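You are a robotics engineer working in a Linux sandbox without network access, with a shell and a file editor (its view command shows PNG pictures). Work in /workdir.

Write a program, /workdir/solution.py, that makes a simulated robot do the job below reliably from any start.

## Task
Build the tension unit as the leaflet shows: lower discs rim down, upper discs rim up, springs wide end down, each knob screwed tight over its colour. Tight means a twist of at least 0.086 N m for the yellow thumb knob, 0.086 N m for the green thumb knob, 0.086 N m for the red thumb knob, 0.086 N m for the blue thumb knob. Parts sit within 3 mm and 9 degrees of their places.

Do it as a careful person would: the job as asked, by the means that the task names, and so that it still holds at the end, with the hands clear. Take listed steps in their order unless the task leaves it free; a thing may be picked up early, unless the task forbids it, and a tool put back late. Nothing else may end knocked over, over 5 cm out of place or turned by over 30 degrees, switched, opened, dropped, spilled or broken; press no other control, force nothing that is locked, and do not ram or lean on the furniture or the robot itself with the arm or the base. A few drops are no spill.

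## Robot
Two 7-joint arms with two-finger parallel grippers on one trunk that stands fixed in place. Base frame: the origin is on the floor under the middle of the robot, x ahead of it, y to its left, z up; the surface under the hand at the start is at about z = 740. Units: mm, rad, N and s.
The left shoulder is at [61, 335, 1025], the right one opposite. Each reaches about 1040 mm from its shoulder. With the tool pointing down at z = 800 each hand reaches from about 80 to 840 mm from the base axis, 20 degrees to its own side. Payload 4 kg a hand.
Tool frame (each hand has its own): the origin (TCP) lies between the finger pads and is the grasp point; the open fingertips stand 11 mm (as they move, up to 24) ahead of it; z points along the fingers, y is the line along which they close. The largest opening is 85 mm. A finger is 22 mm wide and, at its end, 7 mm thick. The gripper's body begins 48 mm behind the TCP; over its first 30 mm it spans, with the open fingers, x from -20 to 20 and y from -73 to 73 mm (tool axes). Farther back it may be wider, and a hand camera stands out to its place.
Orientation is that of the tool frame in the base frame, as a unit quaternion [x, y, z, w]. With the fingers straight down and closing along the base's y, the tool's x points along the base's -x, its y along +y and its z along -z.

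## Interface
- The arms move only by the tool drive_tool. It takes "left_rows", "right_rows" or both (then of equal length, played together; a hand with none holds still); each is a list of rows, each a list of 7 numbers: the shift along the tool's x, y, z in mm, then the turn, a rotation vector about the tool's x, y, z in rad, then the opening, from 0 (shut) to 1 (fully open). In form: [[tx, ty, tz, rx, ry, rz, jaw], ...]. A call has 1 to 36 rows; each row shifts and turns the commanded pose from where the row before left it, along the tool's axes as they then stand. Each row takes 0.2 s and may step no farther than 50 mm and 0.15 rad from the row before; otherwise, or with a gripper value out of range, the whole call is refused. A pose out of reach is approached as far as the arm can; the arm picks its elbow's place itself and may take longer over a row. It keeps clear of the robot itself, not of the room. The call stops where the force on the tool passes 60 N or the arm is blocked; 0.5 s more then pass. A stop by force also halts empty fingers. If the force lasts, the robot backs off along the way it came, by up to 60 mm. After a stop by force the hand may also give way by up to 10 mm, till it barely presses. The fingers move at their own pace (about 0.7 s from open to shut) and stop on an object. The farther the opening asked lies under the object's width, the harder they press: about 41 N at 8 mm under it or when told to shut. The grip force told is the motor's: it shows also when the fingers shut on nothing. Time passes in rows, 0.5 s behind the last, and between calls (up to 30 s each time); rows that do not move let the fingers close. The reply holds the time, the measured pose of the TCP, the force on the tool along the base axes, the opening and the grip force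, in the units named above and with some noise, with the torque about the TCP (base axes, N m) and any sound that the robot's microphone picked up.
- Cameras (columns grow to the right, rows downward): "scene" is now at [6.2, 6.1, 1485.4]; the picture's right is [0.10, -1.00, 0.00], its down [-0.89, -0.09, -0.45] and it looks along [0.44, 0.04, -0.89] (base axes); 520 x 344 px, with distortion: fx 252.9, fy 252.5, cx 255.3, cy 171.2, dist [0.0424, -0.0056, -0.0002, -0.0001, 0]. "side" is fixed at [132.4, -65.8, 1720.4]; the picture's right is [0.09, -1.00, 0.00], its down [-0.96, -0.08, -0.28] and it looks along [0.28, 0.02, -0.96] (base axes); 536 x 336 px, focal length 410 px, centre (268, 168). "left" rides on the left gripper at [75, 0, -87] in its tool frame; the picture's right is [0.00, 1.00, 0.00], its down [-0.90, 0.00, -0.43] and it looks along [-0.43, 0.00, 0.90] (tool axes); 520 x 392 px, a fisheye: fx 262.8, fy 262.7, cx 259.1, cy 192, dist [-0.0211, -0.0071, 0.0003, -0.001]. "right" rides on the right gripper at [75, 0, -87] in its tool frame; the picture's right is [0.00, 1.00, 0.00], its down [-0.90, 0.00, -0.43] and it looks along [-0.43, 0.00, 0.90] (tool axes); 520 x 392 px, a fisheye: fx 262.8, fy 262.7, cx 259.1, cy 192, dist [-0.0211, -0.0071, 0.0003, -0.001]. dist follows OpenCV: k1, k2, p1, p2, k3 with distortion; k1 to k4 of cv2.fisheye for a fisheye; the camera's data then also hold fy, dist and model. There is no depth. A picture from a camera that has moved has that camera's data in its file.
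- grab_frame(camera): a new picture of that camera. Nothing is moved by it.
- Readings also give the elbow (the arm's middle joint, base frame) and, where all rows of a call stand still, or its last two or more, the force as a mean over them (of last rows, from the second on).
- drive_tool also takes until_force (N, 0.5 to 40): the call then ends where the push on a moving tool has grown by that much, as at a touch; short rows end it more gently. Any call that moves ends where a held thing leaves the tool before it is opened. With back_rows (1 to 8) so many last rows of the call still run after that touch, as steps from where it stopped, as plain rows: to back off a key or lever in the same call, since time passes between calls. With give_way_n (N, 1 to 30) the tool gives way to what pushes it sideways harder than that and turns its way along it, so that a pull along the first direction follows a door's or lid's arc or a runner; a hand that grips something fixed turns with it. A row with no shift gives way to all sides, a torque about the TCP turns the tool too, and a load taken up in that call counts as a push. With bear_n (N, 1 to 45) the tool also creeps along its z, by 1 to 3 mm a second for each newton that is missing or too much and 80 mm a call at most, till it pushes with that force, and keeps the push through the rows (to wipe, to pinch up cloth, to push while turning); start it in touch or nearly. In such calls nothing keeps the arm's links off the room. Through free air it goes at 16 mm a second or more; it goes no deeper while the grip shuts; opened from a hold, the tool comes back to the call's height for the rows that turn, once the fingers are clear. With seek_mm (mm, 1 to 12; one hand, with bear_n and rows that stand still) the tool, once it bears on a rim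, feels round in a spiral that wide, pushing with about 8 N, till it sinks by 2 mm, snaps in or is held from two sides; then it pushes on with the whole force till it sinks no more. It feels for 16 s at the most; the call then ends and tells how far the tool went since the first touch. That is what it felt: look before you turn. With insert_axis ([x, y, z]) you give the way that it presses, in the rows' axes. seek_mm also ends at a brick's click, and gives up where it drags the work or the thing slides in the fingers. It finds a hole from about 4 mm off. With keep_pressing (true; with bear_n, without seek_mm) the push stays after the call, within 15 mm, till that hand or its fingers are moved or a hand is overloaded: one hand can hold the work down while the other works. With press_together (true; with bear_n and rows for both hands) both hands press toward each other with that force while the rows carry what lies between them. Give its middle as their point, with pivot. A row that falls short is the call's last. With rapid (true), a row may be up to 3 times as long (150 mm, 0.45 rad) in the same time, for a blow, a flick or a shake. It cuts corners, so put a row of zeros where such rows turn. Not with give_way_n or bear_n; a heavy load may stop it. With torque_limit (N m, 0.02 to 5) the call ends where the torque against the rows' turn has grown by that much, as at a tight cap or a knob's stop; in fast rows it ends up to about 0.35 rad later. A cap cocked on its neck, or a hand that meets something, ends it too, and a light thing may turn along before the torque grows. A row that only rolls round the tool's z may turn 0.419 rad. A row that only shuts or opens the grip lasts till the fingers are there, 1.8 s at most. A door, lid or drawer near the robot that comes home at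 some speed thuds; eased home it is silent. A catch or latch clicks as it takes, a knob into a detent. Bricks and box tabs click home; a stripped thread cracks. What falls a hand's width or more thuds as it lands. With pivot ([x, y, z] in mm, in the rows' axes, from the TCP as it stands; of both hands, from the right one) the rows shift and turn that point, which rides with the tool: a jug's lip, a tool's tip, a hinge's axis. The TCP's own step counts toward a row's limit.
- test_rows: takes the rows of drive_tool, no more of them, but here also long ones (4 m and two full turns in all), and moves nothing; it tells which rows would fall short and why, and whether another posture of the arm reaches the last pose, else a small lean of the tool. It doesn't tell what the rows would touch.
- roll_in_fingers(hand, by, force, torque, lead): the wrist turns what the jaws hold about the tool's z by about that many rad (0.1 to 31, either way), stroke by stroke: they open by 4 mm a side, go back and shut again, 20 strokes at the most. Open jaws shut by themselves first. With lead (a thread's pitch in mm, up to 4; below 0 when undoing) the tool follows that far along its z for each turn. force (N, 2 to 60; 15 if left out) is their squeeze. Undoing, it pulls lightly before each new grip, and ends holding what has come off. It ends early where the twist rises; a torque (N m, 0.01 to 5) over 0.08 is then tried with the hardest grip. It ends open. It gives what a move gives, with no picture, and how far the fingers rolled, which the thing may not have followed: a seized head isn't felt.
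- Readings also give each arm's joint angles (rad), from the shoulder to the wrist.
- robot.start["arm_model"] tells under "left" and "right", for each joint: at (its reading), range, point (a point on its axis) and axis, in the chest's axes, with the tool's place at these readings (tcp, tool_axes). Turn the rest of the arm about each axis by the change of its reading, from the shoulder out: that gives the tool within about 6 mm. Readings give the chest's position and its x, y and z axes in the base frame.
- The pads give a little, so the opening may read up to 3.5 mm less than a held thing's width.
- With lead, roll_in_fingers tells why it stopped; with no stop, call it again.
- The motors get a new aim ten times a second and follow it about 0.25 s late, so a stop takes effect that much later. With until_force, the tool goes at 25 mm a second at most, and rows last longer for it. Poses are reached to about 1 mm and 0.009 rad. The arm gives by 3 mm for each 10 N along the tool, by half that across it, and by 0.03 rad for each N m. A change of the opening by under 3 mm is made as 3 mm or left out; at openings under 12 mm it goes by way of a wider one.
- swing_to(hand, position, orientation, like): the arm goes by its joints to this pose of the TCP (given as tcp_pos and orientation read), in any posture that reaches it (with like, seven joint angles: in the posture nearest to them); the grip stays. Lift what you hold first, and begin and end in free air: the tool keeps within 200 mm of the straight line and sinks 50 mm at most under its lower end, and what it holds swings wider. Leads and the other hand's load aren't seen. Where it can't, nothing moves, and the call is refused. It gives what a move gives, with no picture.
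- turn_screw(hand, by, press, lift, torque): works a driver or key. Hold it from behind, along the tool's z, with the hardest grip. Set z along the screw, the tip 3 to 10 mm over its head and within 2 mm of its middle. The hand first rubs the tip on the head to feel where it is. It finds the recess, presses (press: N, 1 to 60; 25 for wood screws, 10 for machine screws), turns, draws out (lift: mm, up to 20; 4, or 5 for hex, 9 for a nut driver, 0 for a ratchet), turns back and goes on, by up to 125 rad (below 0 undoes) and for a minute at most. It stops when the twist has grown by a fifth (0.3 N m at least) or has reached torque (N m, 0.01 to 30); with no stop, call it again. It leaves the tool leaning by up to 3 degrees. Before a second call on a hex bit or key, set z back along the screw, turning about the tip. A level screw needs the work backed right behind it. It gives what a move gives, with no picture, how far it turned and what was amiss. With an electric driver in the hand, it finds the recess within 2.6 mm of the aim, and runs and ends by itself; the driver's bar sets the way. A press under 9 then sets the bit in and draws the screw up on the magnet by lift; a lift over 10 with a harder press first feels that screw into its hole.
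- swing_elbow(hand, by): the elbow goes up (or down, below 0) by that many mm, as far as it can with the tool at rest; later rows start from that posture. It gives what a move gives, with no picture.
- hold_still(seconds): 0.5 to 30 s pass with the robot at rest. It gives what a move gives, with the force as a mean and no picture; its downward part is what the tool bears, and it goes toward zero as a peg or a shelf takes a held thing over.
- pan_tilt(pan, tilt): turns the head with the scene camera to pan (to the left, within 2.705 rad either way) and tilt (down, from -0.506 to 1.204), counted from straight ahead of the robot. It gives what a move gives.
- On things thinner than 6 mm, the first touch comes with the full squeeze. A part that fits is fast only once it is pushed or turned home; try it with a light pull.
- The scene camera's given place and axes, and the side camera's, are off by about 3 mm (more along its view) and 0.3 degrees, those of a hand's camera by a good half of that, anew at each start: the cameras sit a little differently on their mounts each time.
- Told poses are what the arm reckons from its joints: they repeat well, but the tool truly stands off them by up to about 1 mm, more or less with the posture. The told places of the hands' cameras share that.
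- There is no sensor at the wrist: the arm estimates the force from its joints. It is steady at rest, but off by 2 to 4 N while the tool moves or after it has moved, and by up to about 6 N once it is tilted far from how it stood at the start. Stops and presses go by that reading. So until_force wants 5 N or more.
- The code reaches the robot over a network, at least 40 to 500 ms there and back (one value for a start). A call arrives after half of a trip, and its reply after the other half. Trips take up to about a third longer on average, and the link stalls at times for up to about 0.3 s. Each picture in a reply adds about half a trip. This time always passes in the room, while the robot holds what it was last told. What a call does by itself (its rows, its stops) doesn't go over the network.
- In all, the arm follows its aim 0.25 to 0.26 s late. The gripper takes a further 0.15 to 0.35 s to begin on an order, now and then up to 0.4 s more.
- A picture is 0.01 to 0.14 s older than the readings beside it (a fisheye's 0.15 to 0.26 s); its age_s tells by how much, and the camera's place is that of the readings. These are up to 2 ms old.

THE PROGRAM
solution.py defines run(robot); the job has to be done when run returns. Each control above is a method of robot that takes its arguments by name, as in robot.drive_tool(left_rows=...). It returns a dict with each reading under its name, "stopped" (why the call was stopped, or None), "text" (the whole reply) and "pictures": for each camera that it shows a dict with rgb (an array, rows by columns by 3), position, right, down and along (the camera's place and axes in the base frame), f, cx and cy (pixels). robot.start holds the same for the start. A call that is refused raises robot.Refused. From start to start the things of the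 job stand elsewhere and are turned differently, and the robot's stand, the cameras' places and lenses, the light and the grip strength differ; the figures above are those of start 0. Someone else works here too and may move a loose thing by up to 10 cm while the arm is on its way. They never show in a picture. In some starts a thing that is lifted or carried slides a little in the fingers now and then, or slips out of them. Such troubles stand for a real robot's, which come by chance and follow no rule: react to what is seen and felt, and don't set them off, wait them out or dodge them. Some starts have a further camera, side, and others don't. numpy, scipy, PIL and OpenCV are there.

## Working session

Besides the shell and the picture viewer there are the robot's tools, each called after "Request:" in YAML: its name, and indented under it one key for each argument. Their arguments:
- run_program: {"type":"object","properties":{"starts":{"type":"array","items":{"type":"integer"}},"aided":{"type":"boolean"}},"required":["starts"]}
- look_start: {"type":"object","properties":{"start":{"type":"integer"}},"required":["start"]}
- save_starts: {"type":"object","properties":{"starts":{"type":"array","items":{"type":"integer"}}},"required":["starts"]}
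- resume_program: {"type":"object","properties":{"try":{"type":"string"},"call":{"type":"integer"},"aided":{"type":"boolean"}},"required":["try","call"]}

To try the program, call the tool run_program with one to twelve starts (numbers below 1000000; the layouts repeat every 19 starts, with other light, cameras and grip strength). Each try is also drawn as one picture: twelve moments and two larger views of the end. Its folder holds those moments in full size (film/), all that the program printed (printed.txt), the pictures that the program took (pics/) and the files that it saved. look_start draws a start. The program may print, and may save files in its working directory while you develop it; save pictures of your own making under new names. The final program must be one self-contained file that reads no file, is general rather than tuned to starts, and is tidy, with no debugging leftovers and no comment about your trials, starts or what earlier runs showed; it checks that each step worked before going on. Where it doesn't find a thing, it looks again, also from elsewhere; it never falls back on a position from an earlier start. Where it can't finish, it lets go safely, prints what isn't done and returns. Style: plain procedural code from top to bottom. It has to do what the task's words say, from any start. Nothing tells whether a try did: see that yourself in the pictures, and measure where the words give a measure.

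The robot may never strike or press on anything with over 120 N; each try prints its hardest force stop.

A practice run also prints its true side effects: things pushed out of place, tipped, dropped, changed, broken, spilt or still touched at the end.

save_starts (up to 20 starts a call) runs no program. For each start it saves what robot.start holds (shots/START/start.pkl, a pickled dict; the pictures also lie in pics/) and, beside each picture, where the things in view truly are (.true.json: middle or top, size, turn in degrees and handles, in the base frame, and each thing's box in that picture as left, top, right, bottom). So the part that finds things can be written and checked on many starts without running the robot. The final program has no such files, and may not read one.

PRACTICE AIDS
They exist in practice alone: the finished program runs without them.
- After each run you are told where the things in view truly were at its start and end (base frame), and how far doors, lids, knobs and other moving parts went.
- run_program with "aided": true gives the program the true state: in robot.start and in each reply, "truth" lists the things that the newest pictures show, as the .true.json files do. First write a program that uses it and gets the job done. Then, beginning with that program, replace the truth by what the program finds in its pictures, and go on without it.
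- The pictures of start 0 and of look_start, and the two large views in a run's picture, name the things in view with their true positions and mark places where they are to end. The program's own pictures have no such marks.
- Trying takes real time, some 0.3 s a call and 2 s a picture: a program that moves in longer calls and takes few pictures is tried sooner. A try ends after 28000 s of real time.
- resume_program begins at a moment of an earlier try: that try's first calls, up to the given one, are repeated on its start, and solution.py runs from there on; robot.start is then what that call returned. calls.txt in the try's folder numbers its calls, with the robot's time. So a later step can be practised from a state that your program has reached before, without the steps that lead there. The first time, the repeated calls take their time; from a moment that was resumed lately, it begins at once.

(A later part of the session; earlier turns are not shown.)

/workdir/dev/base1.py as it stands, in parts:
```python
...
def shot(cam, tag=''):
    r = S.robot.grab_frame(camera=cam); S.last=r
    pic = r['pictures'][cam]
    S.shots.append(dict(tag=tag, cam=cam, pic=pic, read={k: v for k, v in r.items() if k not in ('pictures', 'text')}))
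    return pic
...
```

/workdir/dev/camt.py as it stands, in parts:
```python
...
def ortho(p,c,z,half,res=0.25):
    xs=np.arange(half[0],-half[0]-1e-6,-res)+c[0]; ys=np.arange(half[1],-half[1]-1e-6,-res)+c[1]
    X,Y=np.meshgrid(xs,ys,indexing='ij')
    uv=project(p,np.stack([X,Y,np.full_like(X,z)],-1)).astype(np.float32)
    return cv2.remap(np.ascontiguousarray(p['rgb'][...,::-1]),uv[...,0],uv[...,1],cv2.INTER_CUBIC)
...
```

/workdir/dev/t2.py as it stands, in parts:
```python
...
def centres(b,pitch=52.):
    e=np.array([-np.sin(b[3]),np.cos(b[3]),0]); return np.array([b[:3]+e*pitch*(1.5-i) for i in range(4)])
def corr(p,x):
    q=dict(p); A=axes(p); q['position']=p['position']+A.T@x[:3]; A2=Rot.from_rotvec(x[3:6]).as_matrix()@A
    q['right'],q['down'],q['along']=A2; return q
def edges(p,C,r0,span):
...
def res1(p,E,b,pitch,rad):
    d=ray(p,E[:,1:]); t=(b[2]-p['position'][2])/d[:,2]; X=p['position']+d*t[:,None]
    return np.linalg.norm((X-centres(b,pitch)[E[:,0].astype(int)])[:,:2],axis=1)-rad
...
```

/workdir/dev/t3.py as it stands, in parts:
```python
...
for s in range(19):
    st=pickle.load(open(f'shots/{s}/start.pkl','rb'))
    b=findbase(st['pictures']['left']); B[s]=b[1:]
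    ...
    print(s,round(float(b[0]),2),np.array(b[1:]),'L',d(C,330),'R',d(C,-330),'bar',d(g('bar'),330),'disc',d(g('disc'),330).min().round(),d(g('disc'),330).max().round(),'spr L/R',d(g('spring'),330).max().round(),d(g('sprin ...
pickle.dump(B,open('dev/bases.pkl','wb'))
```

Request:
resume_program:
  try: "009_start0"
  call: 175

```text
start 0: the program ran to its end; ended at 284 s after 24 calls; force stops 0; side effects: tu upper0 is still touched; picture: runs/012_start0/film.png
truly, at the start (base frame, mm): eyelet bar middle [335.0, 173.0, 750.0], turned -81.0 degrees; tension disc middle [406.0, 208.0, 758.0], turned 78.0 degrees; tension disc middle [416.0, 257.0, 761.0], turned 78.0 degrees; tension spring middle [392.0, -196.0, 757.0], turned -87.0 degrees; tension disc middle [457.0, 198.0, 758.0], turned 78.0 degrees; tension disc middle [467.0, 246.0, 761.0], turned 78.0 degrees; tension spring middle [444.0, -194.0, 757.0], turned -87.0 degrees; tension disc middle [508.0, 187.0, 758.0], turned 78.0 degrees; tension disc middle [518.0, 236.0, 761.0], turned 78.0 degrees; tension spring middle [496.0, -191.0, 757.0], turned -87.0 degrees; tension disc middle [559.0, 177.0, 758.0], turned 78.0 degrees; tension disc middle [569.0, 226.0, 761.0], turned 78.0 degrees; tension spring middle [548.0, -189.0, 757.0], turned -87.0 degrees; yellow thumb knob middle [498.0, -241.0, 757.0], turned -87.0 degrees; green thumb knob middle [440.0, -83.0, 749.0], turned -175.0 degrees; red thumb knob middle [595.0, -21.0, 749.0], turned -179.0 degrees
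truly, at the end (base frame, mm): eyelet bar middle [546.0, -10.0, 778.0], turned -90.0 degrees; tension disc middle [517.0, 16.0, 775.0], turned 72.0 degrees; tension disc middle [517.0, 17.0, 814.0], turned 74.0 degrees; tension spring middle [392.0, -196.0, 757.0], turned -87.0 degrees; tension disc middle [457.0, 198.0, 758.0], turned 78.0 degrees; tension disc middle [467.0, 247.0, 761.0], turned 78.0 degrees; tension spring middle [444.0, -194.0, 757.0], turned -87.0 degrees; tension disc middle [508.0, 187.0, 758.0], turned 78.0 degrees; tension disc middle [518.0, 236.0, 761.0], turned 78.0 degrees; tension spring middle [496.0, -191.0, 757.0], turned -87.0 degrees; tension disc middle [559.0, 177.0, 758.0], turned 78.0 degrees; tension disc middle [569.0, 226.0, 761.0], turned 78.0 degrees; tension spring middle [548.0, -189.0, 757.0], turned -87.0 degrees; yellow thumb knob middle [498.0, -241.0, 757.0], turned -87.0 degrees; green thumb knob middle [440.0, -83.0, 749.0], turned -175.0 degrees; red thumb knob middle [595.0, -21.0, 749.0], turned -179.0 degrees
-25.92 -40.04  -2.  ] t 257.6 F [2.0, 0.7, -0.7] T [-0.09, 0.31, 0.08] op 23.9 40.5 None []
over left [519.   14.1 822.8] dcmd [-0.9  0.6 -0.5] [-23.92 -40.04  -4.  ] t 258.7 F [0.8, -0.5, -0.3] T [0.13, -0.06, 0.29] op 23.9 41.4 None []
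   seek left [517.3  16.7 798.3] dcmd [ -2.6   3.2 -25. ] [-33.9  -46.06  -4.  ] t 267.3 F [1.2, -0.1, 2.6] T [0.12, 0.1, 0.18] op 23.9 40.8 stopped in row 2 (left hand): it sank and bears again, or is held from two sides; the commanded pose is now the measured one ['the left tool went since the first touch: [-2.2, 2.7, -24.6]', 'stopped in row 2 (left hand): it sank and bears again, or is held from two sides; the commanded pose is now the measured one']
SEEK [ 1.6 -1.9  0.5] -> [ -0.1   0.7 -24. ] 8.600000000000023
up left [516.   17.6 824.7] dcmd [-1.3  0.9 -0.6] [-33.9  -46.06  -6.  ] t 268.2 F [1.6, 0.1, -0.5] T [0.21, 0.21, 0.07] op 23.9 40.8 None []
over left [515.8  13.6 822.8] dcmd [-0.6  1.1 -0.5] [-35.9  -46.06  -4.  ] t 269.2 F [2.1, 0.3, 0.7] T [0.22, 0.4, 0.09] op 23.9 40.7 None []
   seek left [517.4  17.  798.1] dcmd [  1.    4.5 -25.2] [-33.93 -34.06  -6.  ] t 275.5 F [1.4, 0.9, 1.5] T [0.21, 0.17, 0.09] op 23.9 40.5 stopped in row 2 (left hand): it sank and bears again, or is held from two sides; the commanded pose is now the measured one ['the left tool went since the first touch: [1.3, 3.9, -24.6]', 'stopped in row 2 (left hand): it sank and bears again, or is held from two sides; the commanded pose is now the measured one']
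SEEK [-1.6 -2.4  0.5] -> [  0.    1.  -24.2] 6.300000000000011
up left [517.2  18.2 825. ] dcmd [-0.2  1.2 -0.3] [-33.93 -34.06  -6.  ] t 276.4 F [1.7, 1.6, -1.4] T [-0.06, 0.11, 0.19] op 23.9 40.6 None []
over left [518.1  17.6 823. ] dcmd [-0.5  0.4 -0.3] [-33.93 -34.06  -6.  ] t 277.4 F [1.2, 2.0, -1.2] T [-0.23, 0.08, 0.31] op 23.9 40.8 None []
   seek left [517.3  16.7 798.2] dcmd [ -1.3  -0.5 -25.1] [-33.92 -38.06  -4.  ] t 282.9 F [0.7, 1.7, 2.8] T [0.0, 0.18, 0.04] op 23.6 40.7 stopped in row 2 (left hand): it sank and bears again, or is held from two sides; the commanded pose is now the measured one ['the left tool went since the first touch: [-1.1, -0.6, -24.5]', 'stopped in row 2 (left hand): it sank and bears again, or is held from two sides; the commanded pose is now the measured one']
SEEK [0.7 1.6 0.7] -> [ -0.1   0.7 -24.1] 5.5
up left [516.3  17.9 829.5] dcmd [-1.   1.2 -0.8] [-33.92 -38.06  -4.  ] t 284.2 F [0.4, 0.5, 0.0] T [0.16, -0.01, 0.15] op 23.6 41.6 None []
```

Request:
resume_program:
  try: "009_start0"
  call: 309

```text
start 0: the program ran to its end; ended at 495 s after 24 calls; force stops 0; side effects: tu knob1 is still touched; picture: runs/013_start0/film.png
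truly, at the start (base frame, mm): eyelet bar middle [335.0, 173.0, 750.0], turned -81.0 degrees; tension disc middle [406.0, 208.0, 758.0], turned 78.0 degrees; tension disc middle [416.0, 257.0, 761.0], turned 78.0 degrees; tension spring middle [392.0, -196.0, 757.0], turned -87.0 degrees; tension disc middle [457.0, 198.0, 758.0], turned 78.0 degrees; tension disc middle [467.0, 246.0, 761.0], turned 78.0 degrees; tension spring middle [444.0, -194.0, 757.0], turned -87.0 degrees; tension disc middle [508.0, 187.0, 758.0], turned 78.0 degrees; tension disc middle [518.0, 236.0, 761.0], turned 78.0 degrees; tension spring middle [496.0, -191.0, 757.0], turned -87.0 degrees; tension disc middle [559.0, 177.0, 758.0], turned 78.0 degrees; tension disc middle [569.0, 226.0, 761.0], turned 78.0 degrees; tension spring middle [548.0, -189.0, 757.0], turned -87.0 degrees; yellow thumb knob middle [498.0, -241.0, 757.0], turned -87.0 degrees; green thumb knob middle [440.0, -83.0, 749.0], turned -175.0 degrees; red thumb knob middle [595.0, -21.0, 749.0], turned -179.0 degrees
truly, at the end (base frame, mm): eyelet bar middle [546.0, -10.0, 778.0], turned -90.0 degrees; tension disc middle [518.0, 16.0, 775.0], turned 73.0 degrees; tension disc middle [516.0, 16.0, 780.0], turned 70.0 degrees; tension spring middle [516.0, 16.0, 788.0], turned -86.0 degrees; tension disc middle [457.0, 198.0, 758.0], turned 78.0 degrees; tension disc middle [467.0, 247.0, 761.0], turned 78.0 degrees; tension spring middle [444.0, -194.0, 757.0], turned -87.0 degrees; tension disc middle [508.0, 187.0, 758.0], turned 78.0 degrees; tension disc middle [518.0, 236.0, 761.0], turned 78.0 degrees; tension spring middle [496.0, -191.0, 757.0], turned -87.0 degrees; tension disc middle [559.0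, 177.0, 758.0], turned 78.0 degrees; tension disc middle [569.0, 226.0, 761.0], turned 78.0 degrees; tension spring middle [548.0, -189.0, 757.0], turned -87.0 degrees; yellow thumb knob middle [498.0, -241.0, 757.0], turned -87.0 degrees; green thumb knob middle [517.0, 16.0, 812.0], turned -179.0 degrees; blue thumb knob middle [446.0, -244.0, 757.0], turned -87.0 degrees
ank and bears again, or is held from two sides; the commanded pose is now the measured one']
SEEK [-2.58  1.6   1.  ] -> [ 1.52 -0.4  -2.1 ] 11.600000000000023
up right [518.7  16.  834.4] dcmd [0.1 0.4 1.4] [ 56.09 -29.81 -11.98] t 453.3 F [1.4, -1.3, 3.0] T [0.08, 0.08, 0.08] op 23.9 41.0 None []
over right [519.4  12.9 830.4] dcmd [-0.18 -0.6  -0.6 ] [ 54.08 -25.82 -12.01] t 454.4 F [0.2, -1.1, 0.0] T [0.04, -0.01, 0.01] op 23.9 40.5 None []
   seek right [518.5  15.6 827.5] dcmd [-1.08  2.1  -3.5 ] [ 48.08 -23.82  -8.  ] t 463.6 F [0.5, -2.5, 1.3] T [0.23, -0.02, 0.0] op 23.9 40.6 stopped in row 2 (right hand): it sank and bears again, or is held from two sides; the commanded pose is now the measured one ['the right tool went since the first touch: [-1.4, 2.4, -1.8]', 'stopped in row 2 (right hand): it sank and bears again, or is held from two sides; the commanded pose is now the measured one']
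SEEK [ 2.32 -3.1   0.4 ] -> [ 1.42 -0.4  -2.5 ] 9.200000000000045
up right [518.8  16.  833.9] dcmd [0.3 0.4 0.9] [ 50.09 -25.81  -7.99] t 464.5 F [0.7, -2.9, 2.0] T [0.44, -0.02, -0.01] op 23.9 40.5 None []
over right [516.   12.6 830.3] dcmd [-0.08  0.1  -0.7 ] [ 48.08 -23.82  -8.  ] t 465.6 F [0.6, -2.1, 1.1] T [0.2, -0.01, -0.04] op 23.9 40.7 None []
   seek right [518.1  15.7 827.5] dcmd [ 2.02  3.2  -3.5 ] [ 42.1  -19.79  -0.01] t 474.4 F [0.5, -2.4, 0.0] T [0.25, -0.18, 0.09] op 23.9 41.0 stopped in row 2 (right hand): it sank and bears again, or is held from two sides; the commanded pose is now the measured one ['the right tool went since the first touch: [2.0, 2.8, -1.5]', 'stopped in row 2 (right hand): it sank and bears again, or is held from two sides; the commanded pose is now the measured one']
SEEK [-1.08 -3.4   0.3 ] -> [ 1.02 -0.3  -2.5 ] 8.799999999999955
up right [518.7  15.9 833.8] dcmd [0.6 0.2 0.8] [ 44.11 -21.78   0.  ] t 475.3 F [1.7, -2.4, 2.1] T [0.14, 0.29, 0.05] op 23.9 40.7 None []
over right [518.3  16.7 830.4] dcmd [ 0.02 -0.5  -0.6 ] [ 40.08 -17.81  -2.02] t 476.3 F [-0.9, -1.4, 1.1] T [0.07, -0.21, -0.02] op 23.9 40.7 None []
   seek right [518.   16.  826.5] dcmd [-0.28 -1.2  -4.5 ] [ 24.11 -27.93  -5.87] t 493.8 F [4.4, 0.5, 4.5] T [-0.1, -0.17, 0.1] op 23.9 40.9 None ['the right tool went since the first touch: [-0.3, 0.3, -0.5]']
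SEEK [1.22 0.7  0.4 ] -> [ 0.92  0.   -3.5 ] 17.5
up right [518.   15.9 826.5] dcmd [  0.   -0.1 -11.5] [ 30.16 -29.83   2.12] t 495.1 F [10.2, 6.8, -13.9] T [0.13, -0.23, 0.12] op 23.9 41.2 None []
```

```bash
cd /workdir; for r in 011 012 013; do grep -B1 SEEK runs/${r}_start0/printed.txt | sed -e 's/^.*\] t / t /' | cut -c1-220; done
```

```text
 t 99.8 F [10.9, -10.6, 2.9] T [0.19, 0.09, -0.25] op 12.3 41.0 None ['the left tool went since the first touch: [-1.3, 1.1, -0.3]']
SEEK [ 0.1 -0.4  1. ] -> [ -1.1   0.6 -14.2] 18.0
--
 t 107.5 F [2.2, 1.5, 0.5] T [0.08, 0.37, 0.01] op 12.0 40.3 stopped in row 2 (left hand): it sank and bears again, or is held from two sides; the commanded pose is now the measured one ['the left tool went since the fir
SEEK [-1.1  1.7  0.5] -> [-7.9  9.8 -5.9] 5.700000000000003
--
 t 121.5 F [1.6, 0.5, 0.1] T [-0.08, -0.04, 0.08] op 12.0 40.8 stopped in row 2 (left hand): it sank and bears again, or is held from two sides; the commanded pose is now the measured one ['the left tool went since the f
SEEK [0.2 2.4 0.6] -> [  5.4   0.9 -14.6] 12.099999999999994
--
 t 131.3 F [2.2, 0.8, -0.2] T [0.05, 0.45, 0.31] op 12.0 41.1 stopped in row 2 (left hand): it sank and bears again, or is held from two sides; the commanded pose is now the measured one ['the left tool went since the fi
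SEEK [-1.6 -0.2  1.4] -> [  0.6   4.9 -14.6] 7.900000000000006
--
 t 137.9 F [1.9, 0.1, 1.1] T [-0.01, 0.22, 0.23] op 12.0 40.9 stopped in row 2 (left hand): it sank and bears again, or is held from two sides; the commanded pose is now the measured one ['the left tool went since the fi
SEEK [ 4.4 -3.   0.8] -> [ 4.5 -4.  -8.1] 4.700000000000017
--
 t 146.3 F [1.3, 0.1, 0.8] T [0.21, 0.06, 0.17] op 12.0 40.4 stopped in row 2 (left hand): it sank and bears again, or is held from two sides; the commanded pose is now the measured one ['the left tool went since the fir
SEEK [-0.3 -5.8  1.4] -> [  3.3  -2.1 -14.8] 6.5
--
 t 166.5 F [-3.5, 2.6, 6.9] T [0.02, 0.31, 0.3] op 12.0 41.6 None ['the left tool went since the first touch: [4.3, -2.4, -0.3]']
SEEK [1.5 0.3 1.5] -> [  6.3  -2.4 -15.2] 18.30000000000001
 t 235.2 F [2.3, 0.4, 2.8] T [0.11, 0.24, 0.12] op 23.9 40.9 stopped in row 2 (left hand): it sank and bears again, or is held from two sides; the commanded pose is now the measured one ['the left tool went since the fir
SEEK [ 0.  -0.3  0.6] -> [ -0.6   0.6 -24.2] 8.299999999999983
--
 t 242.6 F [1.1, 1.3, 0.4] T [-0.03, 0.11, 0.19] op 23.9 40.3 stopped in row 2 (left hand): it sank and bears again, or is held from two sides; the commanded pose is now the measured one ['the left tool went since the fi
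SEEK [1.4 0.6 0.4] -> [  0.3   0.4 -24.3] 5.5
--
 t 250.0 F [0.4, 1.3, 2.3] T [-0.03, 0.02, 0.12] op 23.9 41.1 stopped in row 2 (left hand): it sank and bears again, or is held from two sides; the commanded pose is now the measured one ['the left tool went since the fi
SEEK [-0.5  3.1  0.6] -> [ -0.1   0.9 -24.3] 5.5
--
 t 256.7 F [1.2, 1.6, 2.4] T [-0.06, 0.15, 0.16] op 23.9 41.1 stopped in row 2 (left hand): it sank and bears again, or is held from two sides; the commanded pose is now the measured one ['the left tool went since the fi
SEEK [-3.4  1.3  0.5] -> [ -0.8   0.4 -24. ] 4.799999999999983
--
 t 267.3 F [1.2, -0.1, 2.6] T [0.12, 0.1, 0.18] op 23.9 40.8 stopped in row 2 (left hand): it sank and bears again, or is held from two sides; the commanded pose is now the measured one ['the left tool went since the fir
SEEK [ 1.6 -1.9  0.5] -> [ -0.1   0.7 -24. ] 8.600000000000023
--
 t 275.5 F [1.4, 0.9, 1.5] T [0.21, 0.17, 0.09] op 23.9 40.5 stopped in row 2 (left hand): it sank and bears again, or is held from two sides; the commanded pose is now the measured one ['the left tool went since the fir
SEEK [-1.6 -2.4  0.5] -> [  0.    1.  -24.2] 6.300000000000011
--
 t 282.9 F [0.7, 1.7, 2.8] T [0.0, 0.18, 0.04] op 23.6 40.7 stopped in row 2 (left hand): it sank and bears again, or is held from two sides; the commanded pose is now the measured one ['the left tool went since the firs
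SEEK [0.7 1.6 0.7] -> [ -0.1   0.7 -24.1] 5.5
 t 416.2 F [-3.3, -12.5, 13.0] T [0.12, -0.04, 0.0] op 23.9 41.0 None ['the right tool went since the first touch: [0.5, 1.0, 0.0]']
SEEK [0.72 0.   0.8 ] -> [ 1.12  1.   -1.3 ] 17.30000000000001
--
 t 427.4 F [1.7, -2.8, 0.0] T [0.26, 0.04, 0.15] op 23.9 41.2 stopped in row 2 (right hand): it sank and bears again, or is held from two sides; the commanded pose is now the measured one ['the right tool went since the 
SEEK [ 1.22  1.   -1.2 ] -> [ 0.52  0.2  -1.3 ] 9.299999999999955
--
 t 439.0 F [-0.5, -3.6, 2.1] T [0.31, -0.21, 0.08] op 23.9 41.2 stopped in row 2 (right hand): it sank and bears again, or is held from two sides; the commanded pose is now the measured one ['the right tool went since th
SEEK [-0.78  2.7   1.  ] -> [ 1.52 -0.3  -1.9 ] 9.600000000000023
--
 t 452.5 F [-1.7, -1.5, 1.5] T [0.27, -0.27, 0.12] op 23.9 40.7 stopped in row 2 (right hand): it sank and bears again, or is held from two sides; the commanded pose is now the measured one ['the right tool went since th
SEEK [-2.58  1.6   1.  ] -> [ 1.52 -0.4  -2.1 ] 11.600000000000023
--
 t 463.6 F [0.5, -2.5, 1.3] T [0.23, -0.02, 0.0] op 23.9 40.6 stopped in row 2 (right hand): it sank and bears again, or is held from two sides; the commanded pose is now the measured one ['the right tool went since the 
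SEEK [ 2.32 -3.1   0.4 ] -> [ 1.42 -0.4  -2.5 ] 9.200000000000045
--
 t 474.4 F [0.5, -2.4, 0.0] T [0.25, -0.18, 0.09] op 23.9 41.0 stopped in row 2 (right hand): it sank and bears again, or is held from two sides; the commanded pose is now the measured one ['the right tool went since the
SEEK [-1.08 -3.4   0.3 ] -> [ 1.02 -0.3  -2.5 ] 8.799999999999955
--
 t 493.8 F [4.4, 0.5, 4.5] T [-0.1, -0.17, 0.1] op 23.9 40.9 None ['the right tool went since the first touch: [-0.3, 0.3, -0.5]']
SEEK [1.22 0.7  0.4 ] -> [ 0.92  0.   -3.5 ] 17.5
```

```bash
cd /workdir; cat > dev/t7.py <<'E'
import sys; sys.path.insert(0,'dev')
from camt import *
B=pickle.load(open('dev/bases.pkl','rb'))
ims=[]
for s in (0,3,6,9,12,16):
    st=pickle.load(open(f'shots/{s}/start.pkl','rb')); b=B[s]
    im=ortho(st['pictures']['scene'],(b[0]-20,b[1]+80),740,(290,580),1.32)
    for x in range(-300,300,50):
        for y in range(-500,700,50):
            cv2.circle(im,(int((660-y)/1.32),int((270-x)/1.32)),1 if (x or y) else 3,(255,0,255),-1)
    cv2.putText(im,f'{s} {np.round(b)}',(5,20),0,.6,(0,255,255),2); ims.append(im)
cv2.imwrite('v/a.png',np.vstack([np.hstack(ims[i:i+2]) for i in (0,2,4)]))
st=pickle.load(open('shots/0/start.pkl','rb'))
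print(st.keys())
for h in ('left','right'):
    m=st['arm_model'][h]
    print(h,m)
print({k:np.round(v).tolist() for k,v in B.items()})
E
python3 dev/t7.py
```

```text
dict_keys(['stopped', 'text', 't', 'left_tcp_pos', 'left_orientation', 'left_wrist_force', 'left_ft_torque', 'left_opening', 'left_grip_force', 'left_joint angles', 'left_elbow', 'right_tcp_pos', 'right_orientation', 'right_wrist_force', 'right_ft_torque', 'right_opening', 'right_grip_force', 'right_joint angles', 'right_elbow', 'chest position', 'chest axes', 'head pan, tilt', 'pictures', 'arm_model'])
left {'at': [0.21869, 0.35989, -0.44733, 1.35455, 0.15394, 1.46102, 2.48395], 'range': [[-3.05433, 3.05433], [-2.19911, 2.19911], [-3.05433, 3.05433], [0.03491, 2.53073], [-3.05433, 3.05433], [-2.04204, 2.04204], [-3.05433, 3.05433]], 'point': [[60.0, 330.0, -128.4], [61.2, 335.2, 0.0], [134.9, 325.4, 196.9], [203.4, 304.3, 394.8], [363.6, 172.6, 372.9], [446.9, 108.1, 361.4], [446.8, 107.9, 193.9]], 'axis': [[0.0, 0.0, -1.0], [0.2169, 0.9762, 0.0], [0.3438, -0.0764, 0.9359], [0.5908, 0.7923, -0.1523], [0.7867, -0.6076, -0.1094], [0.6113, 0.7914, 0.0001], [0.0002, 0.0, -1.0]], 'slides': [False, False, False, False, False, False, False], 'tcp': [446.8, 107.9, 51.9], 'tool_axes': [[-1.0, 0.0001, -0.0002], [0.0001, 1.0, 0.0], [0.0002, 0.0, -1.0]]}
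right {'at': [-0.78592, 0.62186, -1.49732, 1.55561, 0.62151, 1.53921, 2.42496], 'range': [[-3.05433, 3.05433], [-2.19911, 2.19911], [-3.05433, 3.05433], [0.03491, 2.53073], [-3.05433, 3.05433], [-2.04204, 2.04204], [-3.05433, 3.05433]], 'point': [[60.0, -330.0, -128.4], [56.2, -333.8, 0.0], [138.3, -425.0, 171.0], [221.6, -507.7, 345.7], [375.4, -367.0, 343.0], [455.2, -297.3, 339.8], [455.4, -297.2, 172.4]], 'axis': [[0.0, 0.0, 1.0], [0.7074, 0.7068, 0.0], [-0.4118, 0.4122, -0.8128], [-0.5209, 0.6253, 0.581], [-0.7539, -0.6563, 0.0304], [-0.6566, 0.7542, -0.0012], [-0.0017, 0.0, 1.0]], 'slides': [False, False, False, False, False, False, False], 'tcp': [455.6, -297.2, 30.3], 'tool_axes': [[-1.0, 0.0003, -0.0017], [0.0003, 1.0, 0.0], [0.0017, 0.0, -1.0]]}
{0: [516.0, -10.0, 0.0], 1: [520.0, 88.0, 0.0], 2: [468.0, 38.0, 0.0], 3: [564.0, 238.0, 0.0], 4: [514.0, 90.0, 0.0], 5: [466.0, 90.0, 0.0], 6: [468.0, 188.0, 0.0], 7: [564.0, 40.0, 0.0], 8: [850.0, 90.0, 0.0], 9: [464.0, 190.0, 0.0], 10: [516.0, 140.0, 0.0], 11: [464.0, 142.0, 0.0], 12: [516.0, 40.0, 0.0], 13: [518.0, 86.0, 0.0], 14: [468.0, 140.0, 0.0], 15: [516.0, 190.0, 0.0], 16: [468.0, 190.0, 0.0], 17: [518.0, 138.0, 0.0], 18: [516.0, 88.0, 0.0]}
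```

View /workdir/v/a.png

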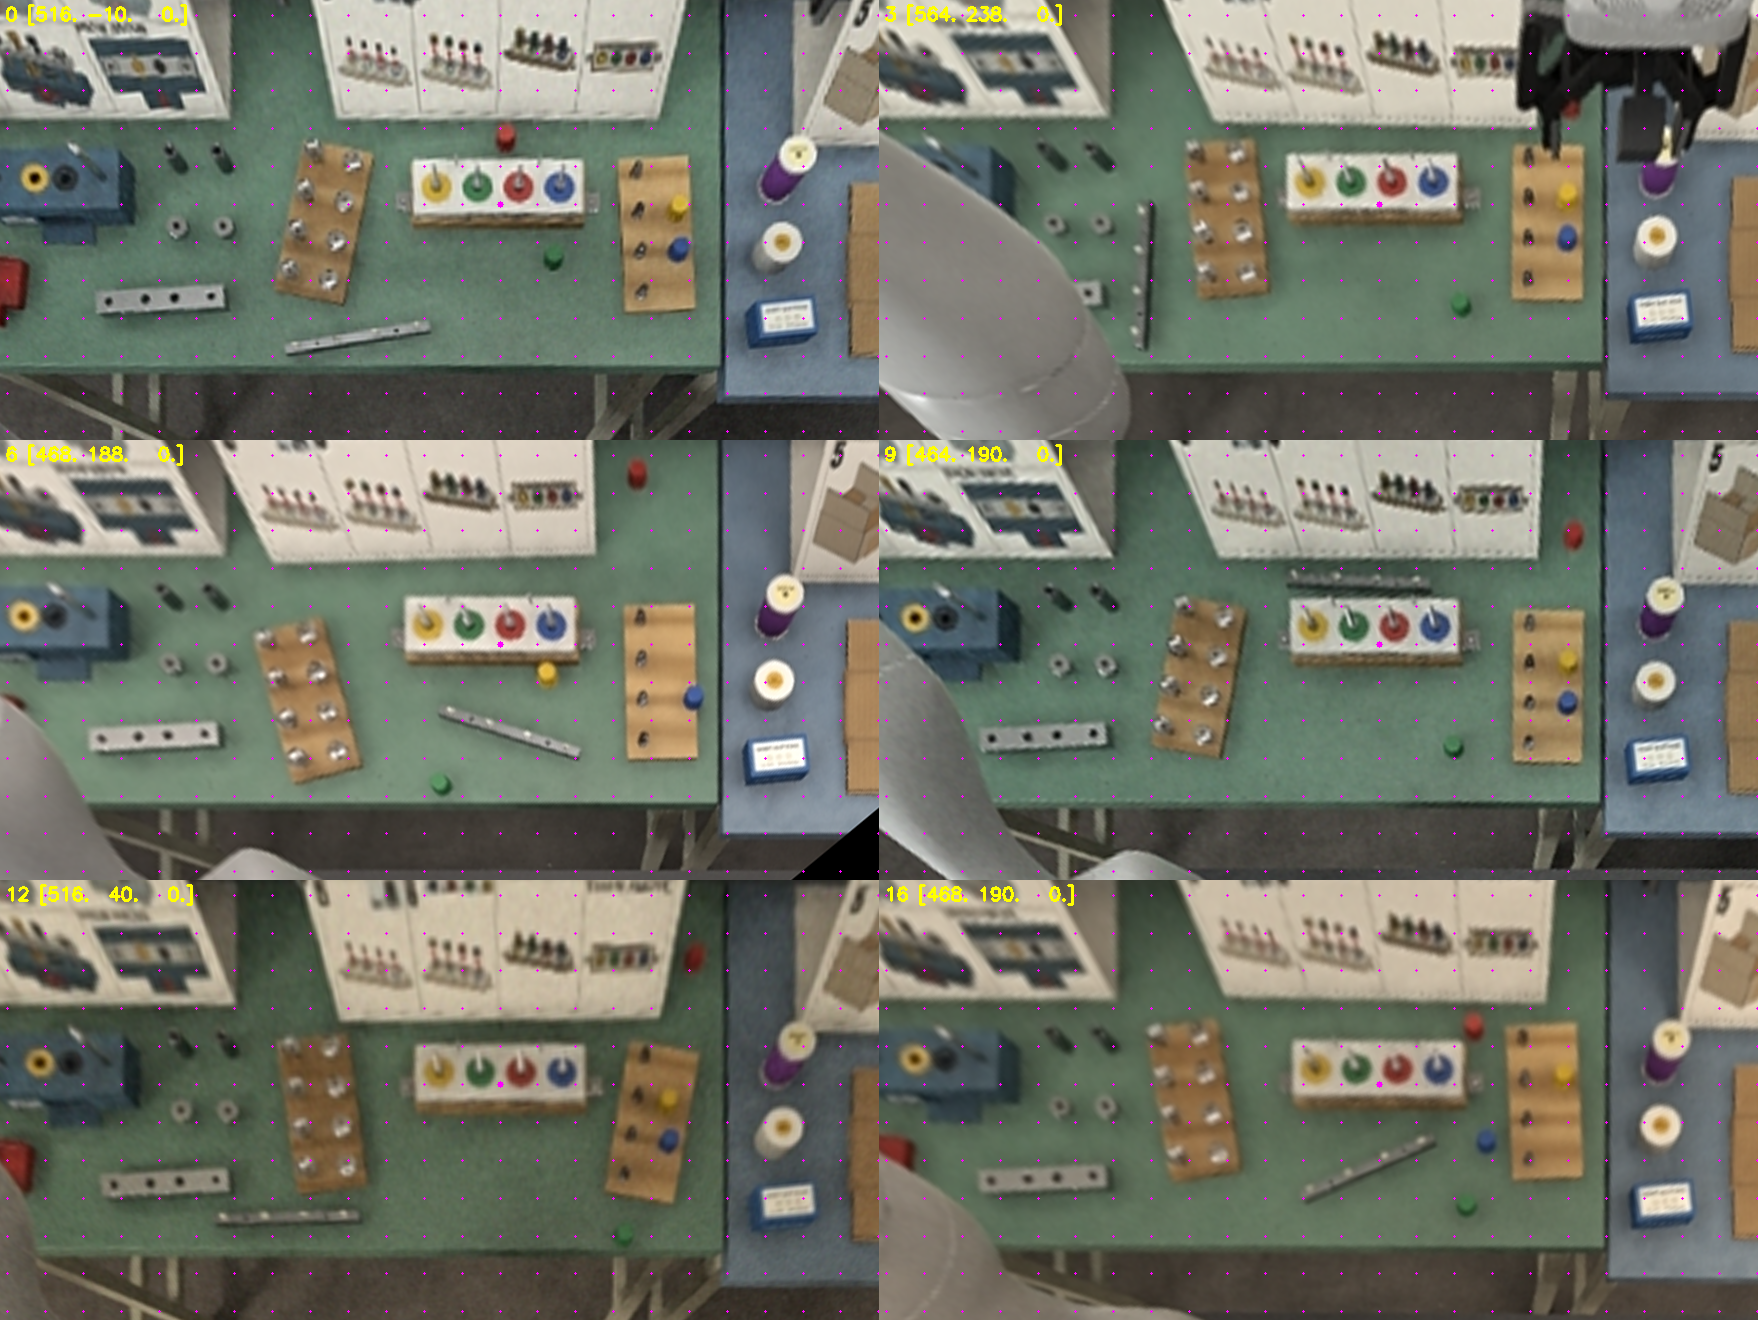

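```bash
cd /workdir; cat dev/e2.py; cat > dev/t8.py <<'E'
import sys,itertools; sys.path.insert(0,'dev')
src=open('dev/t2.py').read().split("for h in ('left','right'):")[0]
exec(src)
out={}
for h in ('left','right'):
    P=[s['pic'] for s in S if s['cam']==h and s['tag']=='cal']
    x=np.r_[517,-10,766,0,52,19,np.zeros(6)]
    for span in (4,2.5,2):
        E=[edges(corr(p,x[6:]),centres(x[:4],x[4]),x[5],span) for p in P]
        f=lambda x: np.concatenate([res1(corr(p,x[6:]),e,x[:4],x[4],x[5]) for p,e in zip(P,E)])
        x=least_squares(f,x,loss='soft_l1',f_scale=.2,x_scale=np.r_[1,1,1,.01,1,1,1,1,1,.01,.01,.01]).x
    print(h,x[:6])
    for i,p in enumerate(P): print(i,p['position']-x[:3],p['along'],len(E[i]))
    for sub in [(0,1,2),(0,3,4),(0,5,6),(0,5,6,9),(0,5,6,10),(0,3,4,10),(0,2,5,6),(0,2,5,6,10),(0,2,3,4,9)]:
        g=lambda y: np.r_[np.concatenate([res1(corr(P[i],y[5:]),E[i][::3],y[:4],52,y[4]) for i in sub]),y[5:8]/2*.3,y[8:]/.004*.3]
        y=least_squares(g,np.r_[x[:4],x[5],np.zeros(6)],loss='soft_l1',f_scale=.3,x_scale=np.r_[1,1,1,.01,1,1,1,1,.01,.01,.01]).x
        print(sub,y[:3]-x[:3],y[5:8]-x[6:9],np.degrees(y[8:]-x[9:]))
E
python3 dev/t8.py
```

```text
def still(h,n=2,jaw=1.):
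    S.last=S.robot.drive_tool(**{h+'_rows':[[0,0,0,0,0,0,jaw]]*n})
    p,R=pose(h); print('  still',p,S.last[h+'_orientation'],S.last['t'],S.last[h+'_wrist_force'],S.last[h+'_opening'])
def hold(h,s=0.5):
    S.last=S.robot.hold_still(seconds=s)
    p,R=pose(h); print('  hold',p,S.last[h+'_orientation'],S.last['t'],S.last[h+'_wrist_force'],S.last[h+'_opening'])
def rel(h,rows,**kw):
    S.last=S.robot.drive_tool(**{h+'_rows':rows},**kw)
    p,R=pose(h); print('  rel',rows[0],len(rows),p,S.last[h+'_orientation'],S.last['t'],S.last[h+'_wrist_force'],S.last[h+'_opening'],S.last['stopped'])
def run(robot):
    S.robot=robot; S.last=robot.start
    np.set_printoptions(suppress=True)
    c=np.array([517,-10,766.])
    move('right',[400,-420,1050],tool())
    for h in ('left','right'):
        move(h,c+[0,0,150],tool())
        for (dx,dy,dz,yaw,pitch) in [(15,0,80,0,0),(15,50,60,0,0),(15,-50,60,0,0),(-20,0,60,0,0),(40,0,130,0,0),(15,0,80,.7,0),(0,15,80,1.4,0),(15,0,80,-.7,0),(0,-15,80,-1.4,0),(0,0,70,0,.4),(15,0,80,0,0)]:
            move(h,c+[dx,dy,dz],tool(yaw,pitch)); hold(h); shot(h,'cal')
        tgt=c+[0,20,70]
        move(h,tgt,tool()); hold(h); hold(h,2); still(h); still(h)
        for k in range(4):
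            move(h,tgt,tool())
        for k in range(4): rel(h,[[0.2,0,0,0,0,0,1]])
        for k in range(4): rel(h,[[0,-0.2,0,0,0,0,1]])
        for k in range(3): rel(h,[[0,1,0,0,0,0,1]])
        for k in range(3): rel(h,[[0,0,1,0,0,0,1]])
        for k in range(3): rel(h,[[0,0,0,0,0,0.005,1]])
        for j in (0.4,0.28,0.15,0):
            still(h,5,j); shot(h,'jaw')
        still(h,5,1)
        move(h,c+[0,0,150],tool())
        if h=='left': move(h,[400,400,1000],tool())
    dump()
left [517.63 -10.72 768.09   0.    51.9   19.39]
0 [-60.33  -0.08 164.21] [ 0.43 -0.   -0.9 ] 279
1 [-60.13  50.32 145.61] [ 0.43 -0.   -0.9 ] 274
2 [-60.13 -49.38 144.91] [ 0.43 -0.   -0.9 ] 287
3 [-94.43   0.32 145.11] [ 0.43 -0.   -0.9 ] 288
4 [-35.63   0.32 214.81] [ 0.43 -0.   -0.9 ] 197
5 [-41.13 -48.78 165.91] [ 0.33  0.28 -0.9 ] 253
6 [-13.43 -58.28 165.01] [ 0.07  0.42 -0.9 ] 218
7 [-42.63  48.72 165.51] [ 0.33 -0.28 -0.9 ] 278
8 [-14.93  60.42 164.71] [ 0.09 -0.42 -0.9 ] 282
9 [-102.03    0.12  118.61] [ 0.75 -0.   -0.67] 332
10 [-60.53   0.92 164.91] [ 0.43 -0.   -0.9 ] 316
(0, 1, 2) [-0.54  1.57 -0.56] [1.91 0.19 0.19] [-0.33  0.08  0.03]
(0, 3, 4) [ 0.71  1.12 -0.2 ] [1.92 0.14 0.06] [ 0.14  0.23 -0.3 ]
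(0, 5, 6) [-0.06 -0.2  -0.82] [ 0.38 -0.35  0.16] [-0.04  0.13 -0.02]
(0, 5, 6, 9) [ 0.05 -0.13 -0.22] [-0.51  0.35 -0.33] [-0.15 -0.16  0.2 ]
(0, 5, 6, 10) [ 0.09 -0.03 -0.85] [ 0.25 -0.25  0.32] [-0.02  0.1   0.04]
(0, 3, 4, 10) [2.07 1.84 0.35] [1.89 1.56 0.13] [ 0.16  0.04 -0.13]
(0, 2, 5, 6) [ 0.03 -0.13 -0.7 ] [ 0.41 -0.5   0.31] [ 0.04  0.17 -0.11]
(0, 2, 5, 6, 10) [ 0.1  -0.02 -0.79] [ 0.42 -0.28  0.36] [-0.    0.16 -0.01]
(0, 2, 3, 4, 9) [0.98 1.93 0.39] [ 1.92  0.71 -0.2 ] [ 0.12  0.   -0.02]
right [517.09 -10.   767.92   0.    52.01  19.39]
0 [-60.99   0.2  165.18] [ 0.43  0.   -0.9 ] 228
1 [-60.39  50.1  144.78] [ 0.43 -0.   -0.9 ] 255
2 [-59.79 -48.3  144.48] [ 0.43 -0.   -0.9 ] 250
3 [-96.29  -1.   144.08] [ 0.44 -0.   -0.9 ] 240
4 [-35.59  -0.8  214.28] [ 0.43  0.   -0.9 ] 176
5 [-42.89 -47.5  164.38] [ 0.33  0.28 -0.9 ] 215
6 [-14.89 -59.3  164.28] [ 0.09  0.42 -0.9 ] 264
7 [-42.49  48.5  163.88] [ 0.33 -0.28 -0.9 ] 251
8 [-13.29  58.7  164.98] [ 0.07 -0.43 -0.9 ] 236
9 [-102.99   -0.6   118.18] [ 0.75  0.   -0.66] 294
10 [-61.49  -0.4  164.48] [ 0.43  0.   -0.9 ] 258
(0, 1, 2) [-3.04 -0.52 -1.94] [-0.14 -2.53  0.54] [-0.35  0.12 -0.04]
(0, 3, 4) [-2.04 -0.1  -2.16] [ 0.14 -2.88  1.22] [ 0.03  0.07 -0.13]
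(0, 5, 6) [ 0.19  0.02 -1.3 ] [-0.18 -0.84  1.17] [ 0.13 -0.06  0.24]
(0, 5, 6, 9) [ 0.24  0.09 -0.14] [-0.98 -0.31  0.34] [ 0.13 -0.32  0.35]
(0, 5, 6, 10) [ 0.12  0.04 -1.95] [-0.17 -1.24  1.81] [ 0.16 -0.08  0.27]
(0, 3, 4, 10) [-2.24 -0.1  -2.  ] [ 0.12 -2.95  0.99] [ 0.02  0.07 -0.12]
(0, 2, 5, 6) [ 0.16 -0.03 -1.13] [ 0.5  -0.63  0.95] [ 0.07  0.2  -0.24]
(0, 2, 5, 6, 10) [ 0.12  0.02 -1.58] [ 0.43 -0.91  1.42] [ 0.1   0.16 -0.2 ]
(0, 2, 3, 4, 9) [-0.64 -0.04 -0.02] [-0.44 -0.2  -0.09] [-0.11 -0.11  0.05]
```

```bash
cd /workdir; python3 - <<'E'
import cv2,numpy as np
ims=[cv2.resize(cv2.imread(f'shots/0/pics/000_{c}.png'),None,fx=1.7,fy=1.7,interpolation=cv2.INTER_CUBIC) for c in ('left','right','scene','side')]
H=max(i.shape[0] for i in ims);W=max(i.shape[1] for i in ims)
ims=[cv2.copyMakeBorder(i,0,H-i.shape[0],0,W-i.shape[1],0) for i in ims]
cv2.imwrite('v/a.png',np.vstack([np.hstack(ims[:2]),np.hstack(ims[2:])]));print(H,W)
E
```

```text
666 911
```

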